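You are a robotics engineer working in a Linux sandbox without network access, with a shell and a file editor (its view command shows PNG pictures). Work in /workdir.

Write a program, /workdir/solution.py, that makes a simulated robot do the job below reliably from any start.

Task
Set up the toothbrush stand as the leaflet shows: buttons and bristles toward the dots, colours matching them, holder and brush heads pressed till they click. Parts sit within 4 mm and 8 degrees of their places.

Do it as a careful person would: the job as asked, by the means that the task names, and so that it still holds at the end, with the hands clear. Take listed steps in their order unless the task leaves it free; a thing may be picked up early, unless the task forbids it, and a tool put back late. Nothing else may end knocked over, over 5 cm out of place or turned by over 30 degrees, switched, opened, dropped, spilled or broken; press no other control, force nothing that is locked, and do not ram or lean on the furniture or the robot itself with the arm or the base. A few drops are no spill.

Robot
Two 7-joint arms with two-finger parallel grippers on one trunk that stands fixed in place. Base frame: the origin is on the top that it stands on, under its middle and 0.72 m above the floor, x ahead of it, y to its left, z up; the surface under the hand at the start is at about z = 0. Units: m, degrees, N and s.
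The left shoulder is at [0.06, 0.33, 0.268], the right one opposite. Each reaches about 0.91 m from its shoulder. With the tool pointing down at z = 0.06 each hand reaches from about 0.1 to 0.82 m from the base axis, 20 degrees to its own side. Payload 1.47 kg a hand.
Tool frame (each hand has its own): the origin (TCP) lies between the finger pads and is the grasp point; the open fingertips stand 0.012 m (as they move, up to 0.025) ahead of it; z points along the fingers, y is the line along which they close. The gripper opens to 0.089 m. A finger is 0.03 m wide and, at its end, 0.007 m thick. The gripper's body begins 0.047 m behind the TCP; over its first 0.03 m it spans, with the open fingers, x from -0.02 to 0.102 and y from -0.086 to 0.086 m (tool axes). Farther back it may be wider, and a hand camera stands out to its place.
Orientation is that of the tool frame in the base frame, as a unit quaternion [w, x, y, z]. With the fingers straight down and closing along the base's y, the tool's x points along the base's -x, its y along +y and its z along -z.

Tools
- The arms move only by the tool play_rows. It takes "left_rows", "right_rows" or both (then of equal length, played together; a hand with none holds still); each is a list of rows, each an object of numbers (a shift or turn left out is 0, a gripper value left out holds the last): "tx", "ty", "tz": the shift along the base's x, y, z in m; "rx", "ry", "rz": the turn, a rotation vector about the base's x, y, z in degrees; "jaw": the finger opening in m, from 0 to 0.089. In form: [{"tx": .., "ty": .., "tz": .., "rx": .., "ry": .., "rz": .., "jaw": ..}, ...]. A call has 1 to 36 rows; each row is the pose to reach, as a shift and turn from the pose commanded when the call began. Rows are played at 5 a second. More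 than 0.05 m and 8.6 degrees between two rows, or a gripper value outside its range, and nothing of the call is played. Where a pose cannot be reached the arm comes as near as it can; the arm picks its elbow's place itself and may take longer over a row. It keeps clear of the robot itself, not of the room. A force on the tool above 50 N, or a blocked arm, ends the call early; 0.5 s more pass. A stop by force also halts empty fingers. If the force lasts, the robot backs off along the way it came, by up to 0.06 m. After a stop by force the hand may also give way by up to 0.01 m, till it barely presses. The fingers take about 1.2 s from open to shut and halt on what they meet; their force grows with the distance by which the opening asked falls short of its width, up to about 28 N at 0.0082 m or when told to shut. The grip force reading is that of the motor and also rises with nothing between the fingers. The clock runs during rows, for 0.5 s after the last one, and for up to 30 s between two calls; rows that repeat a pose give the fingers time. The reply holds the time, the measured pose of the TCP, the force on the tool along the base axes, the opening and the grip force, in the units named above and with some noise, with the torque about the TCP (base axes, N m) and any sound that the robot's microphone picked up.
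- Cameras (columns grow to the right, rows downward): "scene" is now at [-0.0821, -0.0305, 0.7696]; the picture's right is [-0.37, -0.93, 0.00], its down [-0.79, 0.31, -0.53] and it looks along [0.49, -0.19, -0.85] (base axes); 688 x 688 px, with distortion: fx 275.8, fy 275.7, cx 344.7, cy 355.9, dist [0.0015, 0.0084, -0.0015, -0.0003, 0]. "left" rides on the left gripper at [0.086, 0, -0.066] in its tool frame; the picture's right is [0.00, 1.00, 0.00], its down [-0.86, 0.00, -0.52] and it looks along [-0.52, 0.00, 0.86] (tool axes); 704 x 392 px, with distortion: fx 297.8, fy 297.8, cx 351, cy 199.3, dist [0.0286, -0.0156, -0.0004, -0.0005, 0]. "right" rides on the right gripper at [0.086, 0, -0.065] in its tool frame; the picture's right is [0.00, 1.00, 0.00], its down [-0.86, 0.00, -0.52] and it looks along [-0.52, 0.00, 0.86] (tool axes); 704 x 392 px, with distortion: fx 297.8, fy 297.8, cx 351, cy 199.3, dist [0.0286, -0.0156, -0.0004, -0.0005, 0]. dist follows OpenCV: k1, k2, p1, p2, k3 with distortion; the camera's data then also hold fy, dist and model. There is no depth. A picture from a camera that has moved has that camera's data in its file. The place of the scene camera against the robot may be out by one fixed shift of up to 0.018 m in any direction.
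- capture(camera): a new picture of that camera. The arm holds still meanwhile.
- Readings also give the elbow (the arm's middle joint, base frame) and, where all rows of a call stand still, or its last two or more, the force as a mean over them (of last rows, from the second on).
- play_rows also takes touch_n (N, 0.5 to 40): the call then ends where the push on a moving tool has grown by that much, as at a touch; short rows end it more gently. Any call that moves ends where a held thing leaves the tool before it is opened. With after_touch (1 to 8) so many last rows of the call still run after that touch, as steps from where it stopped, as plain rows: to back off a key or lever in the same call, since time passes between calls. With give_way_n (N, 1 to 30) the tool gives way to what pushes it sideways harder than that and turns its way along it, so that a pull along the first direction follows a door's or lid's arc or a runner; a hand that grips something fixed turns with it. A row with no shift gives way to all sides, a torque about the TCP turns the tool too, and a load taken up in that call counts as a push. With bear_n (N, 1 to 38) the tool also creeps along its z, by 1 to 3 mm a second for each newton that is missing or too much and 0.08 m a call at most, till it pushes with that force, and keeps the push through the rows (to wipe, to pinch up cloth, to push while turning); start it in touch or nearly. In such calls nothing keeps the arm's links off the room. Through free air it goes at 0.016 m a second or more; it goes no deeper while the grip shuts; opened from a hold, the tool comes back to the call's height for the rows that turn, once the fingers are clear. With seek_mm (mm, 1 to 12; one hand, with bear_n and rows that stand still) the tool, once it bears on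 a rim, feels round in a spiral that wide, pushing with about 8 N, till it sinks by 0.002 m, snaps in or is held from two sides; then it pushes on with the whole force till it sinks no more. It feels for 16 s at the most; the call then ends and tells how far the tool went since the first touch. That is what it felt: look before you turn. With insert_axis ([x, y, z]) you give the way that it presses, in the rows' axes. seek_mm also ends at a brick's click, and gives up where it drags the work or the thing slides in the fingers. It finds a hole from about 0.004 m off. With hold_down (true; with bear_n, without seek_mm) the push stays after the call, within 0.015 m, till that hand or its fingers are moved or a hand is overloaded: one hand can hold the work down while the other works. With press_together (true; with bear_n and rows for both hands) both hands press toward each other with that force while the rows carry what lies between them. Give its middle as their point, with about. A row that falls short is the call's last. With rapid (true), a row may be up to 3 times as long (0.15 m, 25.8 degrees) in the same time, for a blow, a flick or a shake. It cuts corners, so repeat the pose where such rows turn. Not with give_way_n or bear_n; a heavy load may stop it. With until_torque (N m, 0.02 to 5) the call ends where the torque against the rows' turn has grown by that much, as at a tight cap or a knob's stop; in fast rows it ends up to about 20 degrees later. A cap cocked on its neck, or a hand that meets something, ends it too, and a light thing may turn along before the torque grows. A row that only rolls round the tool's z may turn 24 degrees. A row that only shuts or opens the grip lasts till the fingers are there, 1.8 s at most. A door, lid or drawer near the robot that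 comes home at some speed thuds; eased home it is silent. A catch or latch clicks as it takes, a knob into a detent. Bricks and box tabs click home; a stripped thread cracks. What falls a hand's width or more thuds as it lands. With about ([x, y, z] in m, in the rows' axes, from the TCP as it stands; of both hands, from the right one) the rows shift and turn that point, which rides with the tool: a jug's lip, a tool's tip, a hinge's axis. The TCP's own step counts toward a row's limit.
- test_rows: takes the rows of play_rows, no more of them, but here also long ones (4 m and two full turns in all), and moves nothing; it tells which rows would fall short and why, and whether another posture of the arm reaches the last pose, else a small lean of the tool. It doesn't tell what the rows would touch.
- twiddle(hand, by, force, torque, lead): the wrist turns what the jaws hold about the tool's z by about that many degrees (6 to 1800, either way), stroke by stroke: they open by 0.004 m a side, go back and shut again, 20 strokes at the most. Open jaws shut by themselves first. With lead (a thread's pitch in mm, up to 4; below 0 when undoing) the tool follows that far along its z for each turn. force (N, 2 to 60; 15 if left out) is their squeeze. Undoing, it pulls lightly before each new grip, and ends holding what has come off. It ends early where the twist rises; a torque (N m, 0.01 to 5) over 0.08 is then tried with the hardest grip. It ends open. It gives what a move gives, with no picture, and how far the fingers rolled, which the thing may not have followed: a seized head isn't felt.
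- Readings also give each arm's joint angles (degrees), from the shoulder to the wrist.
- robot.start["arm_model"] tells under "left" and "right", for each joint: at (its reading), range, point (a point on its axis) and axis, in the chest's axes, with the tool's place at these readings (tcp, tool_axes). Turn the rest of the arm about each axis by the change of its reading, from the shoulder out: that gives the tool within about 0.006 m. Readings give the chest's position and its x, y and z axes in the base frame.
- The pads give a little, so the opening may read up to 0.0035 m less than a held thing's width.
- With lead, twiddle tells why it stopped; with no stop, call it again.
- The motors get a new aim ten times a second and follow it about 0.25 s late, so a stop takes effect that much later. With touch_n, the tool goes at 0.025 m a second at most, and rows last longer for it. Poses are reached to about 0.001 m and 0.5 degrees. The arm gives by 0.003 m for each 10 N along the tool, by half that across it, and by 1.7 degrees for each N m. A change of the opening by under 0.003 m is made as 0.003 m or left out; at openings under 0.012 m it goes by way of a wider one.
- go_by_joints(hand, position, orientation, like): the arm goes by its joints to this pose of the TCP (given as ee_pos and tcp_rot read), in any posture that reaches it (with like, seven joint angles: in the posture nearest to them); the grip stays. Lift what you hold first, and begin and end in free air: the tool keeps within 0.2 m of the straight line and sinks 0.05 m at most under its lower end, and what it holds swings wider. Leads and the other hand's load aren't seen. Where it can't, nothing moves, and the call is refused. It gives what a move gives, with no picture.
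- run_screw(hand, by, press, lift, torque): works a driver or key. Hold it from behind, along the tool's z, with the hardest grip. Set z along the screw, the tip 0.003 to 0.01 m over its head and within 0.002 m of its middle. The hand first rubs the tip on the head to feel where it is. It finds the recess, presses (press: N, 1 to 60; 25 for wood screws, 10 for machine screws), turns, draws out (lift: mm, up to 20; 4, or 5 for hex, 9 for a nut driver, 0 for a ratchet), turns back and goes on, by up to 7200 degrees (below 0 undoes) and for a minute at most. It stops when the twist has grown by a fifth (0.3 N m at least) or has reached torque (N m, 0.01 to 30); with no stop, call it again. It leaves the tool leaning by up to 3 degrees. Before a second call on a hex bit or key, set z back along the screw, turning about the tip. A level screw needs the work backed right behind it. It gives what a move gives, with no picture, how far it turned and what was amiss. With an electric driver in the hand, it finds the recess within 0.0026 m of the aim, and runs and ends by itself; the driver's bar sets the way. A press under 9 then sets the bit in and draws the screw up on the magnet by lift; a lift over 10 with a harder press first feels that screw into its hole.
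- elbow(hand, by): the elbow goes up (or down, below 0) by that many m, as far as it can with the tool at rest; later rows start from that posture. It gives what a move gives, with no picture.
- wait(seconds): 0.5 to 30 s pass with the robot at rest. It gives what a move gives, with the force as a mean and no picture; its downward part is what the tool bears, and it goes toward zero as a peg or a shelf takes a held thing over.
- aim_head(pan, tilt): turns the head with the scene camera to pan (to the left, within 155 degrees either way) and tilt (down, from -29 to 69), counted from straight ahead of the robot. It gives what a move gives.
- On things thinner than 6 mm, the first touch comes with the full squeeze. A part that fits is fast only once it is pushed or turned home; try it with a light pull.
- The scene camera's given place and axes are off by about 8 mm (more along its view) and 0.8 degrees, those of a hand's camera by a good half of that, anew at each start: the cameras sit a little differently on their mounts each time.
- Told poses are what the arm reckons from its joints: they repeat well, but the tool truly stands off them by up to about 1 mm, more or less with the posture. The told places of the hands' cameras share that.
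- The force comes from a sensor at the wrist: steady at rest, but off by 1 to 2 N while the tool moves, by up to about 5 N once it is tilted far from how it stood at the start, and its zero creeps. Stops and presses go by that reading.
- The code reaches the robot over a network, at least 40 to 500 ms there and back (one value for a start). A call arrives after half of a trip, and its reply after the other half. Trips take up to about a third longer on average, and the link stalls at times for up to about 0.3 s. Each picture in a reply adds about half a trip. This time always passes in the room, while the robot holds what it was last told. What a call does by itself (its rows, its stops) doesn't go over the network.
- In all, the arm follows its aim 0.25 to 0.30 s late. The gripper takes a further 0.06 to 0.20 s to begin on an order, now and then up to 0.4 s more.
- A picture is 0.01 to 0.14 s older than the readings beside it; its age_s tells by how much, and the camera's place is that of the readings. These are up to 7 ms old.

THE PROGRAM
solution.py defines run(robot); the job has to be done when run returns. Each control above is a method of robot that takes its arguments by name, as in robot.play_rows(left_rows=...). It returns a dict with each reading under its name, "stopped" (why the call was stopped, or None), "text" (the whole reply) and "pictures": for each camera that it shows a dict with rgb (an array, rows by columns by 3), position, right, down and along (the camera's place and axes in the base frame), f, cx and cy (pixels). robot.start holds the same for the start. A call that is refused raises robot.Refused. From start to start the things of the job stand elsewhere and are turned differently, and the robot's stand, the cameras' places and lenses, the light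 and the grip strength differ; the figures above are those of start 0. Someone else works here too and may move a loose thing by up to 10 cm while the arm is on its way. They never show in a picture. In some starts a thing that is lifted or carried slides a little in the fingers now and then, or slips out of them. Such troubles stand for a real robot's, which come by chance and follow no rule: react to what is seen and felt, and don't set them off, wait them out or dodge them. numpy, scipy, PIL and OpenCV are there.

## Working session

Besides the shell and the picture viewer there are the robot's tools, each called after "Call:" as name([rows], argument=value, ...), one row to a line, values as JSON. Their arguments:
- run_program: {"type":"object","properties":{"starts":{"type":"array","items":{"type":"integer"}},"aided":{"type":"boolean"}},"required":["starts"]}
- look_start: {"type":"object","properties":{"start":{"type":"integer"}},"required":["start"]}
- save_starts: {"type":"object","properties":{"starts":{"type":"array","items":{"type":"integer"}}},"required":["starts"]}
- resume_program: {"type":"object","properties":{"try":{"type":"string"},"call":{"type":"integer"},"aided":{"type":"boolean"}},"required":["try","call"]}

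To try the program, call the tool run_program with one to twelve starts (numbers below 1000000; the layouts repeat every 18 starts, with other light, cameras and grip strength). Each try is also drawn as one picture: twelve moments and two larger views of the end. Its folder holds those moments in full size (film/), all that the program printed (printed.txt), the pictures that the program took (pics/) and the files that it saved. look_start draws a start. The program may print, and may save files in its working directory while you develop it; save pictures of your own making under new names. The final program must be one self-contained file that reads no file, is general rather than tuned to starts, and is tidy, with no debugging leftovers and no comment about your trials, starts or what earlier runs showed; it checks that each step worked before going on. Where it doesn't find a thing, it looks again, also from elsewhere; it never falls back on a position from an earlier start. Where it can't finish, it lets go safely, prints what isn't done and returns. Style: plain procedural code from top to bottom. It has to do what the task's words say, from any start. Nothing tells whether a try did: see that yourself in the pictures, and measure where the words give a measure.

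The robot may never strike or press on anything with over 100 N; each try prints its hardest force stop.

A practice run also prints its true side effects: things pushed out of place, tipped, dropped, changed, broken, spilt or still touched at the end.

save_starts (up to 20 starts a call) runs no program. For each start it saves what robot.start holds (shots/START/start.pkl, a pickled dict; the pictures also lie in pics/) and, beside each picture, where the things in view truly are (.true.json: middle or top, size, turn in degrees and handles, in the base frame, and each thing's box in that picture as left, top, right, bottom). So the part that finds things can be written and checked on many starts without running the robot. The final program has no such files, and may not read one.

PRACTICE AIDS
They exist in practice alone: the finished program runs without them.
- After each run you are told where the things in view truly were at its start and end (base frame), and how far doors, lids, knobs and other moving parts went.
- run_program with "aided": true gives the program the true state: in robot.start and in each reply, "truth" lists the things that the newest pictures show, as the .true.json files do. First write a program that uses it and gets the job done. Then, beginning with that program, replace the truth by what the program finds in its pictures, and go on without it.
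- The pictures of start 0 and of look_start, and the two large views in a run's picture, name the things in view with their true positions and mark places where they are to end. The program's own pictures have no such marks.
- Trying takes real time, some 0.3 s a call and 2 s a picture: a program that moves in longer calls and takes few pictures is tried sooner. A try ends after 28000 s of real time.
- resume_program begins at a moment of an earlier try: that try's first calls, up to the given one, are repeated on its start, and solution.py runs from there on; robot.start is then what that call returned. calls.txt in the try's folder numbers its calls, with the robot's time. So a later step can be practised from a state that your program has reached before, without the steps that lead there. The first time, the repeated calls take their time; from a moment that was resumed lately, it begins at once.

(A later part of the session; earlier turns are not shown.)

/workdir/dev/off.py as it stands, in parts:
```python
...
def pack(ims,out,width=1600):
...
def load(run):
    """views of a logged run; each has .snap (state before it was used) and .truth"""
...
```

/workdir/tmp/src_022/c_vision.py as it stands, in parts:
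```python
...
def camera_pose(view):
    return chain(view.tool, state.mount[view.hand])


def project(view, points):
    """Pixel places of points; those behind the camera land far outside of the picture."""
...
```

```bash
cd /workdir; cat src/g_job.py
```

```text
# ---------------------------------------------------------------- taking and setting down

ROUND_ABOUT = [mm(0, 0, 0), mm(4, 0, 0), mm(-4, 0, 0), mm(0, 4, 0), mm(0, -4, 0)]
SEARCH_STEPS = [(0, 0), (0, 0), (1.3, 0), (-1.3, 0), (0, 1.3), (0, -1.3), (2.5, 0), (-2.5, 0)]


def gripping(hand):
    return state.held is not None and opening(hand) > state.squeeze + 0.002


def take(plan):
    """Picks a part up as planned, after a close look at it."""
    hand, part = plan.hand, plan.part
    state.failed += [plan.pick, plan.place]
    travel(hand, shifted(plan.pick, UP * standoff(part, plan.pick)), plan.width + PLAY)
    view, yaw_slack = look(hand), 0 if upright(part.pose) and LIKE_TURNS.get(part.kind) is ANY_YAW else 10
    if not (refit([view], part, (4, 4, 0.2, 0, 0, yaw_slack), FOUND, ROUND_ABOUT)
            or abs(part.pose[1][2, 2]) < 0.999 and refit([view], part, (4, 4, 1.5, 4, 4, 10), FOUND, ROUND_ABOUT)):
        if part.host is None:
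            state.things.remove(part)
        raise Trouble("the %s is not where it was" % part.name)
    if part.kind == "head" and upright(part.pose) and face_head([view], part):
        raise Trouble("the head faces another way than it seemed")
    pick = chain(part.pose, plan.grasp)
    move(hand, shifted(pick, UP * standoff(part, pick)))
    if not move(hand, pick, 0.005, touch_n=5) and distance(reading(hand)[0], pick[0]) > 0.002:
        raise Trouble("the fingers did not get down to the %s" % part.name)
    narrowest = min([width / 1000 for _, width, _ in GRASPS[part.kind]] + [plan.width - 0.003] * plan.rough)
    state.squeeze = max(narrowest - SQUEEZE, 0)
    set_jaw(hand, state.squeeze)
    least, most = (narrowest, plan.width + 0.006) if plan.rough else (plan.width, plan.width)
    if not least - 0.005 < opening(hand) < most + 0.003:
        raise Trouble("the fingers missed the %s" % part.name)
    grip = chain(invert(reading(hand)), part.pose)
    state.held, state.grip = part, (grip[0] * [1, 0, 1], grip[1])
    if part.host:
        part.host = part.seat.part = None
    rise(hand, LIFT, 0.006)
    see_grip(look(hand))


def see_grip(view):
    """Measures how the held part sits between the fingers. It slides most readily along them."""
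    part, axes = state.held, view.tool[1]
    if not gripping(view.hand):
        raise Trouble("the %s slipped out of the fingers" % part.name)
    part.pose = before = chain(view.tool, state.grip)
    best = max(fit([view], part, (0.3, 0.3, 0.3, 0.1, 0.15, 0.1), (3, 2, 2), axes), 0.33), part.pose
    searches = [(0.87, 0.08, (0.5, 0.4, 4, 0.1, 0.3, 0.1), [0])]
    if part.kind != "cover":        # too little shows of a cover to tell a turn from a shift
        searches.append((0.46, 0.25, (3, 0.4, 4, 0.3, 5, 0.3), [-9, -3, 3, 9]))
    for enough, doubt, slack, across in searches:
        for slide in [mm(x, 0, z) for x in across for z in range(-18, 25, 6) if best[0] < enough]:
            part.pose = shifted(before, axes @ slide)
            best = max(best, (fit([view], part, slack, (8, 4, 2, 2), axes) - doubt, part.pose), key=lambda trial: trial[0])
    part.pose = best[1]
    state.grip = chain(invert(view.tool), part.pose)


def release(hand):
    part = state.held
    set_jaw(hand, opening(hand) + PLAY)
    state.held = None
    rise(hand, standoff(part, reading(hand)))


def line_up(hand, goal):
    """Comes down to a pose, and makes up for the arm's own error by its reading."""
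    miss, aim = np.zeros(3), goal
    for _ in range(3):
        aim = shifted(aim, miss * 0.8)
        play(hand, line(state.aim[hand], shifted(aim, UP * 0.008), 0.004))
        arrived = move(hand, aim, 0.003, touch_n=4)
        miss = (goal[0] - reading(hand)[0]) * [1, 1, 0]
        if not arrived or np.linalg.norm(miss) < 0.00045:
            return


def lower(hand, home, force):
    """Lowers the hand till it is held up with this force; gives how far above home it ends."""
    for _ in range(2):
        before = reading(hand)[0][2]
        goal = np.r_[state.aim[hand][0][:2], home[0][2] - 0.003 - 0.0004 * force], state.aim[hand][1]
        move(hand, goal, 0.0015, touch_n=force)
        if reading(hand)[0][2] < home[0][2] + 0.001 or reading(hand)[0][2] > before - 0.001:
            break
    return reading(hand)[0][2] - home[0][2]


def set_down(hand, goal):
    """Stands or lays the held part on the table."""
    travel(hand, shifted(chain(goal, invert(state.grip)), UP * LIFT))
    see_grip(look(hand))
    home = chain(goal, invert(state.grip))
    move(hand, shifted(home, UP * 0.015), 0.005, touch_n=4)
    lower(hand, shifted(home, -UP * 0.02), 3)
    state.held.pose = goal
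    release(hand)


def put_aside(hand):
    """Sets the held part on any free spot that suits the way it is held."""
    part, points = state.held, obstacles(state.held)
    part.pose = chain(reading(hand), state.grip)
    for rest in stable_poses(part):
        goals = [(cost + pose_cost(hand, points, chain(goal, invert(state.grip)), opening(hand)), goal)
                 for goal, cost in parking(part, rest, hand)]
        for cost, goal in sorted(goals, key=lambda entry: entry[0])[:12]:
            place_at = chain(goal, invert(state.grip))
            if cost < np.inf and free_way(hand, shifted(place_at, UP * LIFT), None, [place_at]):
                return set_down(hand, goal)
    raise Trouble("there is no room for the %s" % part.name)


def see_seat(view, seat):
    """Brings the poses of the base and of the handle under a seat up to date."""
    base = named("base")[0]
    place(base, levelled(base.pose))
    if not refit([view], base, (1.5, 1.5, 0.5, 0.1, 0.1, 0.3), 0.3, ROUND_ABOUT[:1]):
        raise Trouble("the base is not where it was")
    for handle in named("handle"):
        if seat.host.part in [handle] + riders(handle):
            refit([view], handle, (0.5, 0.5, 0.1, 0.15, 0.15, 0), 0.2)


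def insert(plan, seat):
    """Sets the held part into its seat, presses it home if it is to click, and lets go."""
    hand, part = plan.hand, plan.part
    yaw = heading((seat_pose(seat)[1].T @ plan.goal[1])[:, 0])
    if LIKE_TURNS.get(part.kind) is ANY_YAW:
        yaw = heading((seat_pose(seat)[1].T @ plan.place[1] @ state.grip[1])[:, 0])

    def seated():
        return chain(seat_pose(seat), (np.zeros(3), turn("z", yaw)))

    def home(lift=0.0):
        return shifted(chain(seated(), invert(state.grip)), UP * lift)

    travel(hand, home(seat.depth + LIFT + 0.006))
    for across in SEARCH_STEPS:
        move(hand, home(seat.depth + HOVER), 0.005, touch_n=4)
        view = look(hand)
        see_grip(view)
        see_seat(view, seat)
        if seat.latch and distance(home()[0], chain(seated(), plan.grasp)[0]) > 0.008:
            raise Trouble("the %s has slid too far in the fingers to be pressed" % part.name)
        line_up(hand, shifted(home(seat.depth + 0.002), home()[1] @ mm(*across, 0) * [1, 1, 0]))
        left = lower(hand, home(), 5)
        if seat.latch + 0.004 < left < seat.depth - 0.004:
            left = lower(hand, home(), 9)
        if left < seat.latch + 0.004:
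            break
    else:
        raise Trouble("the %s doesn't go into its seat" % part.name)
    state.heard = ""
    for force in (22, 30, 38) if seat.latch else ():
        if "snap" not in state.heard:
            lower(hand, home(), force)
    if seat.latch and "snap" not in state.heard:
        raise Trouble("the %s doesn't click" % part.name)
    part.pose = seated()
    release(hand)
    if not refit([look(hand)], part, (0.5, 0.5, 1, 0.3, 0.3, 0), 0.25) and not seat.latch:
        state.things.remove(part)
        raise Trouble("the %s did not stay in its seat" % part.name)
    seat.part, seat.seen, part.seat, part.host = part, True, seat, seat.host.part
    del state.failed[-2:]


def let_go():
    """Frees the working hand; gives the place where something may have been left."""
    hand = state.hand
    if gripping(hand):
        rise(hand, 0.04)
        try:
            put_aside(hand)
            return reading(hand)[0]
        except Trouble as trouble:
            print(trouble)
    if gripping(hand):
        lower(hand, (reading(hand)[0] * [1, 1, 0], LEVEL), 3)
    if state.held:
        state.things.remove(state.held)
    state.held = None
    set_jaw(hand, opening(hand) + PLAY)
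    rise(hand, 0.06)
    return reading(hand)[0]


# ---------------------------------------------------------------- the job

def relay(plan):
    take(plan)
    set_down(plan.hand, plan.goal)
    del state.failed[-2:]
    look_again(plan.goal[0])


def make_room(steps):
    """Moves the parts that the growing stand would shut in to free spots while that can be done."""
    moved = []
    for _ in range(5):
        try:
            plan = clearing_plan([part for part in hemmed_in(steps) if part not in moved])
            if plan is None:
                return
            relay(plan)
            moved.append(plan.part)
        except Trouble as trouble:
            print(trouble)
            look_again(let_go())


def fill(seat):
    """Gets a part into a seat, by way of a free spot where it has fallen over or is hard to take."""
    moves = 0
    for _ in range(9):
        try:
            if not loose(seat.name):
                look_again(table_middle())
            if not loose(seat.name):
                return
            plan = direct_plan(seat, 7 if moves == 0 else np.inf)
            if plan:
                take(plan)
                return insert(plan, seat)
            moves += 1
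            plan = helping_plan(seat, moves > 1)
            if plan:
                relay(plan)
            elif moves > 1:
                return
        except Trouble as trouble:
            print(trouble)
            look_again(let_go())


def leaflet_steps():
    """The seats to be filled, step by step: each has its mouth on its host, its depth and its latch's travel (mm)."""
    def seat(name, host, mouth, depth, latch=0):
        return Record(name=name, host=host, mouth=mm(*mouth), depth=depth / 1000, latch=latch / 1000,
                      part=None, seen=False)

    base = Record(part=named("base")[0])
    holder = seat("holder", base, (50, 31, 26), 14, 7.5)
    handles = [seat("handle", base, (x, -28, 26), 18) for x in DOTS.values()]
    heads = [seat("head", handle, (0, 0, 140), 17, 7) for handle in handles]
    return [[holder],
            [seat("timer", holder, (28, 0, 36), 28), seat("tube", holder, (-22, 0, 36), 22)],
            [seat("tumbler", base, (-78, 31, 26), 10)],
            handles,
            [seat(colour + " ring", handle, (0, 0, 140), 25) for colour, handle in zip(DOTS, handles)],
            heads,
            [seat(colour + " cover", head, (0, -3.5, 68), 24) for colour, head in zip(DOTS, heads)]]


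def inspect(seats):
    """Looks round the stand. A part that doesn't show in its seat, and turns up elsewhere, has to be fitted again."""
    centre = named("base")[0].pose[0]
    views = views_round(centre + UP * 0.06)
    follow_base(views)
    for seat in [seat for seat in seats if seat.part]:
        near = plain_views(views, seat.part, 0.3)
        seat.seen = not near or any(refit([view], seat.part, (0.3, 0.3, 0.3, 0.1, 0.1, 0), 0.25) for view in near)
    doubtful = [seat for seat in seats if seat.part and not seat.seen]
    state.things = [thing for thing in state.things if all(thing is not seat.part for seat in doubtful)]
    account_for_things(views, centre)
    for seat in doubtful:
        if seat.name in missing():
            state.things.append(seat.part)
        else:
            seat.part = None


def build(steps):
    """Works on the first unfinished step till there is none, or till one has failed three times."""
    tries = [0] * len(steps)
    while True:
        number = next((k for k, step in enumerate(steps) if any(seat.part is None for seat in step)), None)
        if number is None or tries[number] == 3:
            return
        tries[number] += 1
        make_room(steps)
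        for seat in steps[number]:
            if seat.part is None:
                fill(seat)
        inspect(sum(steps, []))


def retire():
    """Leaves the hands empty and clear of the stand."""
    try:
        if state.held:
            let_go()
        park(state.hand)
    except Trouble as trouble:
        print(trouble)
        rise(state.hand, 0.08)


def begin(robot):
    state.robot, state.reply, state.heard = robot, robot.start, ""
    state.aim = {hand: reading(hand) for hand in HANDS}
    state.mount = {hand: CAMERA for hand in HANDS}
    state.tables = {hand: [] for hand in HANDS}
    state.white = {hand: np.full(3, 200, np.float32) for hand in HANDS}
    state.main = state.hand = "left" if robot.start["head pan, tilt"][0] > 0 else "right"
    state.held = state.grip = state.wall = None
    state.failed = []
    state.bare = np.zeros(TABLE_GRID.shape[:2], bool)
    state.things = [new_thing("post", STANDING)]
    state.things += [new_thing("pedestal", (SHOULDER[hand] * [1, 1, 0], LEVEL)) for hand in HANDS]


def run(robot):
    begin(robot)
    steps = []
    try:
        survey()
        steps = leaflet_steps()
        build(steps)
    except Exception as trouble:
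        print("The work can't go on:", trouble)
    retire()
    undone = [seat.name for step in steps for seat in step if not (seat.part and seat.seen)] if steps else ["everything"]
    print("Not done: " + ", ".join(undone) if undone else "The toothbrush stand is set up.")
```

View /workdir/runs/022_start70/film.png

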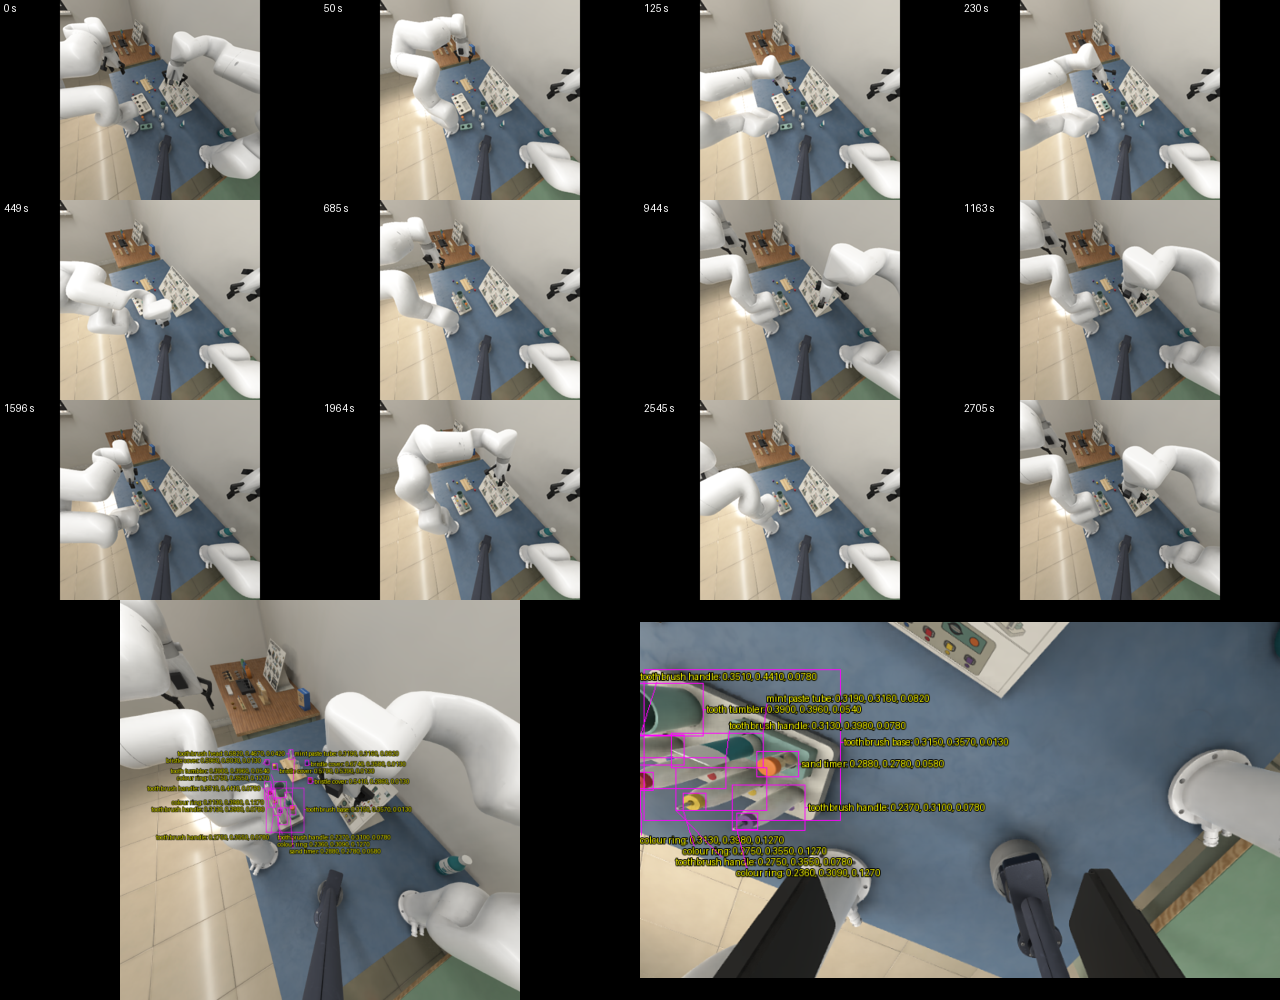

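```bash
cd /workdir; cat dev/wrap.py; cat dev/drop.py; ls runs/022_start70 | head -20; cat dev/off.py
```

```text
# ======== development logging (never part of the final file) ========
import pickle as _pk, time as _tm, traceback as _tb, copy as _cp, os as _os
np.set_printoptions(precision=1,suppress=True,linewidth=200)
_LOG=open('log.txt','w'); _D=Record(calls=0,n=0,quiet=0,t=0)
def log(*a): print(f"[{_D.calls} {_D.t:.0f}s]",*a,file=_LOG,flush=True)
def _ps(p):
    z=p[1][:,2]; return f"{p[0]*1000} y{heading(p[1][:,0]):.1f} t{np.degrees(np.arccos(min(1,abs(z[2])))):.1f}"
def _delta(a,b,axes): return f"d{(b[0]-a[0])@axes*1000} r{Rotation.from_matrix(b[1]@a[1].T).as_rotvec(degrees=True)@axes}"
class _Robot:
    def __init__(s,r): s._r=r; s.start=r.start; s.Refused=r.Refused
    def __getattr__(s,name):
        def call(**k):
            _D.calls+=1
            try: r=getattr(s._r,name)(**k)
            except s.Refused as e: log('REFUSED',name,e); raise
            _D.t=r.get('time_s',_D.t)
            if name=='test_rows':
                if 'fall short' in r['text']: log('  test',r['text'][r['text'].find('('):][:150])
            elif name=='capture': _D.truth=r.get('truth')
            else:
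                h='left' if 'left_rows' in k or k.get('hand')=='left' else 'right'; rows=k.get(h+'_rows',[{}])
                extra={q:v for q,v in r.items() if not q.startswith(('hardest press','stops so far','left_','right_','chest','head pan','left joints','right joints','stopped in')) and q not in('stopped','text','time_s','pictures','truth')}
                log(f"  {h[0]} n{len(rows)}",'JOINTS' if name=='go_by_joints' else {q:v for q,v in k.items() if 'rows' not in q} or '',np.array(r[h+'_ee_pos'])*1000,'F',r[h+'_ft_force'],f"jaw {r[h+'_opening']*1000:.1f}/{r[h+'_finger_force']}",np.round(r[h+'_joint angles']).astype(int) if 'touch_n' not in k and (len(rows)>3 or name!='play_rows') else '',(r['stopped'] or '').replace('the commanded pose now lies on the row\'s line, as far along as the tool got','').replace('the force on the tool changed by as much as was asked','touch'),extra or '')
            return r
        return call
def _snap():
    return dict(things=[dict(t.__dict__,shape=None,seat=None,host=state.things.index(t.host) if t.host in state.things else None) for t in state.things],mount=dict(state.mount),white=dict(state.white),main=state.main,bare=np.packbits(state.bare),wall=state.wall,grip=state.grip,held=None if state.held is None else state.things.index(state.held))
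_look=look
def look(hand):
    v=_look(hand); v.id=_D.calls
    with open('views.pkl','ab') as f: _pk.dump((dict(v.__dict__,rgb=None,free=None),_snap(),_D.truth),f)
    log('  look',hand); return v
_fit=fit
def fit(views,thing,slack,reaches=(6,3,2),axes=None):
    a=thing.pose; s=_fit(views,thing,slack,reaches,axes)
    if views and not _D.quiet: log(f"    fit {thing.name} s{s:.2f}",_delta(a,thing.pose,views[0].tool[1]),'at',_ps(thing.pose))
    return s
def _wrap(name,before=None,after=None,quiet=0):
    if name not in globals(): return
    f=globals()[name]
    def g(*a,**k):
        if before: before(*a,**k)
        _D.quiet+=quiet; t=_tm.process_time()
        try: r=f(*a,**k)
        except Trouble as e:
            if not getattr(e,'said',0): e.said=1; log('TROUBLE in',name,':',e)
            raise
        finally: _D.quiet-=quiet
        _D.cpu=_tm.process_time()-t
        if after: after(r,*a,**k)
        return r
    globals()[name]=g
_wrap("find_base",quiet=1); _wrap("find_leaflet",quiet=1)
_search=search
def search(*a):
    _D.quiet+=1; r=list(_search(*a)); _D.quiet-=1; return r
_wrap('propped',quiet=1)
_wrap('survey',after=lambda r:[log('  have',t.name,_ps(t.pose)) for t in state.things[3:]]+[log('mount',*[state.mount[h][0]*1000 for h in HANDS])])
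def _pol(h,p):
    o=p[0]-SHOULDER[h]; a,_,u=turn('z',90-heading(p[1][:,1]))@p[1][:,2]
    return np.array([np.hypot(*o[:2])*100,heading(o),p[0][2]*100,to_polar(h,p)[2],heading((-u,a))]).round().astype(int)
_wrap('first_that_works',after=lambda r,plans,*a:log('PLAN',plans and plans[0].part.name,len(plans),r and f"{r.hand} w{r.width*1000:.0f} cost{r.cost:.1f} {'rough ' if r.rough else ''}pick{_pol(r.hand,r.pick)} place{_pol(r.hand,r.place)}"))
_wrap('hemmed_in',after=lambda r,s:r and log('HEMMED',[t.name for t in r],round(_D.cpu))); _wrap('travel'); _wrap('take',before=lambda p,*a:log('TAKE',p.part.name,_ps(p.part.pose))); _wrap('insert',before=lambda p,*a:log('INSERT',p.part.name),after=lambda r,p,*a:log('SET',p.part.name,_ps(chain(invert(named('base')[0].pose),p.part.pose))))
_wrap('line_up',before=lambda h,g,*a:log('  goal',g[0]*1000),after=lambda r,h,g,*a:log('  lined',_delta(g,reading(h),g[1])))
_wrap('lower',after=lambda r,h,g,f:log(f'  LOWER {f}N left {r*1000:.1f} side',(reading(h)[0]-g[0])[:2]*1000,state.heard))
_wrap('see_grip',quiet=1,before=lambda v:setattr(_D,'g',state.grip),after=lambda r,v:log('  GRIP',state.held.name,_delta(_D.g,state.grip,LEVEL),f's{_fit([v],state.held,(0,)*6,(2,)):.2f}'))
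_wrap('inspect',before=lambda s:log('INSPECT'),after=lambda r,s:log('INSPECTED unseen',[x.name for x in s if x.part and not x.seen],'missing',missing()))
_wrap('find_wall',after=lambda r,v:log('WALL',round(heading(r[0])),[round((r[1]-r[0]@SHOULDER[h])*1000) for h in HANDS]))
_wrap('let_go',before=lambda:log('RECOVER')); _wrap('set_down',before=lambda h,g:log('SETDOWN',state.held.name,_ps(g))); _wrap('relay_plan',before=lambda p,*a:log('RELAY?',p[0].name,*[_ps(x.pose) for x in p]),after=lambda r,*a:log('  cpu',round(_D.cpu))); _wrap('look_again',after=lambda r,p:log('LOOKED missing',missing()))
_wrap('get_clear',after=lambda r,h:r and log('GOTCLEAR')); _wrap('face_head',quiet=1,after=lambda r,v,h:r and log('FACED head',len(v),_ps(h.pose)))
_wrap('review',quiet=1,after=lambda r,v:log('  review: missing',missing()))
_wrap('find_things',before=lambda *a:setattr(_D,'n',len(state.things)),after=lambda r,*a:(len(state.things)>_D.n or missing()) and log('  FOUND',*[f"{t.name} s{t.support:.2f} m{t.match:.2f} {_ps(t.pose)} up{t.pose[1][2,2]:.2f};" for t in state.things[_D.n:][:4]],'missing',missing(),f'cpu{_D.cpu:.0f}'))
_run=run
def run(robot):
    try: _run(_Robot(robot))
    except Exception: log(_tb.format_exc()); print(_tb.format_exc()[-300:])
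    log('END')
_build=build
def build(steps):
    try: _build(steps)
    except Exception: log(_tb.format_exc()); raise

# ======== development: lets chosen parts fall on purpose, to practise the recovery ========
_DROPS=3; _CAP=2700
_begin=begin
def begin(robot):
    _begin(robot); _D.rng=np.random.default_rng(int(abs(sum(robot.start['pictures']['scene']['position']))*1e7)); _D.drop=False
    _D.which=set(_D.rng.choice(20,_DROPS,replace=False).tolist()); _D.seats=[]; log('WILLDROP',sorted(_D.which))
_insert=insert
def insert(plan,seat):
    _D.drop=False
    if id(seat) not in _D.seats: _D.drop=len(_D.seats) in _D.which; _D.seats.append(id(seat))
    return _insert(plan,seat)
_travel=travel
def travel(hand,goal,jaw=None):
    if _D.t>_CAP: raise RuntimeError('time cap')
    if _D.drop and state.held:
        _D.drop=False; way=free_way(hand,goal,jaw)
        if way:
            keys=[state.aim[hand]]+way.up[1:]+way.arc; poses=[p for a,b in zip(keys,keys[1:]) for p in line(a,b,0.04)]
            k=int(len(poses)*_D.rng.random()**1.5*0.9)
            if k: play(hand,poses[:k])
            log('FORCED DROP',state.held.name,k,len(poses),_ps(chain(reading(hand),state.grip)))
            set_jaw(hand,opening(hand)+0.01); set_jaw(hand,state.squeeze)
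            raise Trouble('forced drop')
    return _travel(hand,goal,jaw)
calls.txt
film
film.png
log.txt
pics
printed.txt
solution.py
views.pkl
"""offline helpers: load src modules in one namespace, build views from recorded runs"""
import sys,glob,pickle,os
os.environ['OMP_NUM_THREADS']='1'
sys.path.insert(0,'/workdir/dev')
from data import shots,alltruth,RUNS
import numpy as np
for f in sorted(glob.glob('/workdir/src/*.py')): exec(compile(open(f).read(),f,'exec'))
if 'state' not in globals(): state=Record()

state.failed=[]
def reset():
    state.things=[]
    state.mount={h:CAMERA for h in('left','right')}; state.tables={h:[] for h in('left','right')}; state.white={h:np.full(3,200,np.float32) for h in('left','right')}
def oldviews(run):
    reset(); S=shots(run); V=[]
    for s in S:
        if s['cam']=='scene': continue
        v=new_view(s['cam'],s['pic'],s['r'][s['cam']+'_ee_pos'],s['r'][s['cam']+'_opening']); v.tag=s['tag']; V.append(v)
    return V,alltruth(S)
def draw(view,items,scale=3,crop=True,pad=25,reach=2):
    im=cv2.resize(view.rgb[:,:,::-1],None,fx=scale,fy=scale,interpolation=cv2.INTER_CUBIC); allp=[]
    for thing in items:
        for piece,rim,spots,normals in outlines(view,thing,in_the_way(view,thing)):
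            m,wt=find_edges(view,piece,spots,normals,reach); allp.append(spots)
            for s,n,d,k in zip(spots,normals,m,wt):
                cv2.circle(im,tuple(np.round((s+.5)*scale-.5).astype(int)),1,(0,255,0) if k>.5 and abs(d)<1 else (0,0,255),-1)
    if crop and allp:
        a=np.vstack(allp); lo=np.maximum(a.min(0)-pad,0)*scale; hi=(a.max(0)+pad)*scale
        im=im[int(lo[1]):int(hi[1]),int(lo[0]):int(hi[0])]
    return np.ascontiguousarray(im[::-1,::-1])
def pack(ims,out,width=1600):
    rows=[];cur=[];w=0
    for i in ims:
        i=i[:,:width]
        if w+i.shape[1]>width and cur: rows.append(cur);cur=[];w=0
        cur.append(i);w+=i.shape[1]+2
    rows.append(cur); H=sum(max(i.shape[0] for i in r)+2 for r in rows); M=np.zeros((H,width,3),np.uint8); y=0
    for r in rows:
        x=0
        for i in r: M[y:y+i.shape[0],x:x+i.shape[1]]=i; x+=i.shape[1]+2
        y+=max(i.shape[0] for i in r)+2
    cv2.imwrite(out,M)
def tpose(t): return np.r_[t['centre'][:2],0.],turn('z',t['yaw'])
np.set_printoptions(precision=4,suppress=True,linewidth=200)
def fitparams(make,p0,obs,free=None,reaches=(5,3,2,2,1.5),sig=3.0):
    """make(params)-> list of (shape,pose) per obs group"""
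    keys=[k for k in p0 if free is None or k in free]; p=dict(p0)
    for reach in reaches:
        J=[];M=[];Wt=[]
        base=make(p); pert=[make({**p,k:p[k]+0.1}) for k in keys]
        for g,views in enumerate(obs):
            shape,pose=base[g]; th=Record(shape=shape,pose=pose)
            for v in views:
                for piece,rim,spots,normals in outlines(v,th,in_the_way(v,th)):
                    m,wt=find_edges(v,piece,spots,normals,reach); i=[q is piece for q in shape].index(True)
                    sup=lambda sh,po:(project(v,put(po,sh[i].points))@normals.T).max(0)
                    s0=sup(shape,pose)
                    J.append(np.array([(sup(*q[g])-s0)/0.1 for q in pert]).T);M.append(m);Wt.append(wt)
        J,M,Wt=np.vstack(J),np.concatenate(M),np.concatenate(Wt)
        st=robust_step(J,M,Wt,np.full(len(keys),sig),np.array([p0[k]-p[k] for k in keys]),reach/2.5)
        for k,s in zip(keys,st): p[k]+=s
    print({k:round(float(p[k]),2) for k in keys},'support',round(float(np.mean(Wt*(abs(M-J@st)<1))),2),'med',round(float(np.median(abs(M-J@st)[Wt>.5])),2))
    return p
def P(p,k=''): return np.array([p[k+'x']/1000,p[k+'y']/1000,p.get(k+'z',0)/1000]),turn('z',p.get(k+'yaw',0))
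def TH(shape,pose): return Record(shape=shape,pose=pose)
def ray(v,px):
    d=np.array([(px[0]-v.cx)/v.fx,(px[1]-v.cy)/v.fy,1]); c=camera_pose(v); return c[0],c[1]@d/np.linalg.norm(d)
def triang(rays):
    A=sum(np.eye(3)-np.outer(d,d) for o,d in rays); b=sum((np.eye(3)-np.outer(d,d))@o for o,d in rays); return np.linalg.solve(A,b)
def hulls(v,things,scale=1):
    im=cv2.resize(v.rgb[:,:,::-1],None,fx=scale,fy=scale)
    for t in things:
        for pc in solids(t.shape):
            P3=put(t.pose,pc.points); loc=put(invert(camera_pose(v)),P3)
            if (loc[:,2]>.02).all(): cv2.polylines(im,[cv2.convexHull((project(v,P3)*scale).astype(np.int32))],True,(0,255,0),1)
            else:
                for q in project(v,P3[loc[:,2]>.02])*scale: cv2.circle(im,(int(q[0]),int(q[1])),1,(0,0,255),-1)
    return np.ascontiguousarray(im[::-1,::-1])

def load(run):
    """views of a logged run; each has .snap (state before it was used) and .truth"""
    d=f'/workdir/runs/{run}'; V=[]; f=open(d+'/views.pkl','rb')
    fs=sorted(glob.glob(d+'/pics/*.png'),key=lambda x:int(os.path.basename(x).split('_')[0])); fs=[x for x in fs if not os.path.basename(x).startswith('000_')]
    while True:
        try: v,s,t=pickle.load(f)
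        except EOFError: break
        v=Record(**v); v.snap=s; v.truth=t; V.append(v)
    assert len(fs)>=len(V),(len(fs),len(V))
    reset(); state.mount=dict(V[-1].snap['mount']); state.white=dict(V[-1].snap['white']); state.main=V[-1].snap['main']
    for v,x in zip(V,fs):
        assert x.endswith(v.hand+'.png'); v.file=x; v.rgb=cv2.imread(x)[:,:,::-1].copy(); mask_fingers(v)
    return V
def restore(s):
    state.things=[Record(**dict(t,shape=SHAPES[t['name']])) for t in s['things']]
    for t in state.things: t.host=None if getattr(t,'host',None) is None else state.things[t.host]; t.tried=[]
    state.mount=dict(s['mount']); state.white=dict(s['white']); state.main=s['main']; state.grip=s['grip']; state.wall=s.get('wall')
    state.held=None if s['held'] is None else state.things[s['held']]
def truths(V):
    T=[]
    for v in V:
        t=v.truth or []
        for x in (t['things'] if isinstance(t,dict) else t):
            if not any(y['name']==x['name'] and np.linalg.norm(np.subtract(y['centre'],x['centre']))<0.005 for y in T): T.append(x)
    return T
def ps(p): return f"{np.round(p[0]*1000,1)} y{heading(p[1][:,0]):.1f} t{np.degrees(np.arccos(min(1,abs(p[1][2,2])))):.1f}"
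def stub(V):
    """planner without a robot"""
    g=globals(); g['reachable']=lambda *a:True; g['use']=lambda h:None
    state.aim={h:station(h,.35,0,180,.4) for h in HANDS}; g['reading']=lambda h:station(h,.2,5,320,.45); state.wall=find_wall(V[:8])
    state.reply={h+'_opening':.05 for h in HANDS}; state.reply.update({h+'_joint angles':[0]*7 for h in HANDS})
    state.bare=np.zeros(TABLE_GRID.shape[:2],bool); state.bare|=colour_map(V[:15],'table',TABLE_GRID)>.7
def seats_of():
    """the leaflet's seats with the parts that stand in them"""
    S=[s for step in leaflet_steps() for s in step]
    for s in S:
        if s.host.part:
            for t in named(s.name):
                if t.host is s.host.part and distance(t.pose[0],seat_pose(s)[0])<.01: s.part=t
    return S
def pol(h,p):
    o=p[0]-SHOULDER[h]; a,_,u=turn('z',90-heading(p[1][:,1]))@p[1][:,2]
    return np.array([np.hypot(*o[:2])*100,heading(o),p[0][2]*100,to_polar(h,p)[2],heading((-u,a))]).round().astype(int)
def pl(r): return r and f"{r.hand} cost{r.cost:.1f} w{r.width*1000:.0f} {'rough' if r.rough else ''} pick{pol(r.hand,r.pick)} place{pol(r.hand,r.place)} goal {ps(r.goal)}"
def why(part):
    print(part.name,ps(part.pose),'in leaflet frame',(put(invert(named('leaflet')[0].pose),part.pose[0])*1000).round())
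    for g in grasps_on(part):
        pose=grasp_pose(part,g,UP); pick=chain(part.pose,pose); bulk=hand_bulk(g.width+PLAY); worst=(1,'',0)
        for t in state.things:
            if t is part or distance(t.pose[0],pick[0])>.45: continue
            P=put(t.pose,SURFACES[t.name]); P=P[P[:,2]>lowest(pick,bulk[0][1])-.0005]
            for lift in np.arange(0,.26,.025): worst=min(worst,(round(clearance(P,shifted(pick,UP*lift),bulk),4),t.name,round(lift,3)))
        print(f"  w{g.width*1000:.0f} yaw{heading(pick[1][:,1])-90:.0f} tilt{pol('left',pick)[4]} self{clearance(SURFACES[part.name], pose, hand_bulk(g.width + 0.004))*1000:.1f}",[round(float(strain(h,pick)),1) for h in HANDS],*worst)
def at_call(V,k):
    """state just after the looks before call k"""
    i=[v.id>k for v in V].index(True); restore(V[i].snap); w=state.wall
    stub(V); state.wall=w or state.wall
    state.bare=np.unpackbits(V[i].snap['bare'])[:TABLE_GRID[...,0].size].reshape(TABLE_GRID.shape[:2])>0
    state.aim[state.main]=V[i-1].tool if V[i-1].hand==state.main else state.aim[state.main]
    globals()['reading']=lambda h:station(h,.2,5,320,.45) if h!=state.main else station(h,.5,45,180,.42)
def who(hand,pose,bulk,skip=None):
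    r=[(round(clearance(put(t.pose,SURFACES[t.name]),pose,bulk)*1000),t.name) for t in state.things if t is not skip]
    r+=[(round(clearance(put(reading(other_hand(hand)),SURFACES['hand']),pose,bulk)*1000),'hand'),(round(arm_room(hand,pose)*1000),'arm')]
    return min(r)
```

```bash
cd /workdir; cat > tmp/t50.py <<'E'
exec(open('dev/off.py').read())
V=load('022_start70')
seen=set()
for v in V:
    t=v.truth or []
    for x in (t['things'] if isinstance(t,dict) else t):
        if 'ring' in x['name']:
            k=tuple(np.round(x['centre'],3))
            if k not in seen: seen.add(k); print(v.id,k,x.get('yaw'))
# pictures of the tumbler's inside after the drop
ims=[]
for v in V:
    if v.id<411 or v.id>900: continue
    c=camera_pose(v); p=np.array([.390,.396,.03]); d=p-c[0]
    ang=np.degrees(np.arccos(-d[2]/np.linalg.norm(d)))
    if ang<28:
        q=project(v,p[None])[0]
        if 30<q[0]<670 and 30<q[1]<360:
            im=v.rgb[int(q[1])-30:int(q[1])+30,int(q[0])-30:int(q[0])+30,::-1]; im=cv2.resize(im,None,fx=4,fy=4,interpolation=cv2.INTER_CUBIC)
            cv2.putText(im,f'{v.id} {ang:.0f}',(3,15),0,.5,(0,255,255)); ims.append(im)
print(len(ims)); pack(ims[:12],'tmp/a.png',1460)
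E
python tmp/t50.py
```

```text
10 (np.float64(0.446), np.float64(0.285), np.float64(0.004)) -43.0
10 (np.float64(0.404), np.float64(0.506), np.float64(0.004)) -100.0
10 (np.float64(0.496), np.float64(0.34), np.float64(0.004)) -109.0
10 (np.float64(0.741), np.float64(0.373), np.float64(0.004)) -172.0
407 (np.float64(0.445), np.float64(0.284), np.float64(0.034)) -42.0
418 (np.float64(0.399), np.float64(0.39), np.float64(0.024)) -18.0
707 (np.float64(0.404), np.float64(0.506), np.float64(0.034)) -100.0
865 (np.float64(0.405), np.float64(0.506), np.float64(0.034)) -101.0
870 (np.float64(0.313), np.float64(0.399), np.float64(0.168)) -114.0
876 (np.float64(0.313), np.float64(0.398), np.float64(0.127)) -113.0
883 (np.float64(0.434), np.float64(0.341), np.float64(0.004)) -110.0
1037 (np.float64(0.433), np.float64(0.341), np.float64(0.034)) -109.0
1042 (np.float64(0.276), np.float64(0.356), np.float64(0.168)) -107.0
1049 (np.float64(0.275), np.float64(0.355), np.float64(0.127)) -106.0
1060 (np.float64(0.741), np.float64(0.372), np.float64(0.034)) -172.0
1066 (np.float64(0.237), np.float64(0.31), np.float64(0.167)) 173.0
1076 (np.float64(0.236), np.float64(0.309), np.float64(0.127)) 173.0
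12
```

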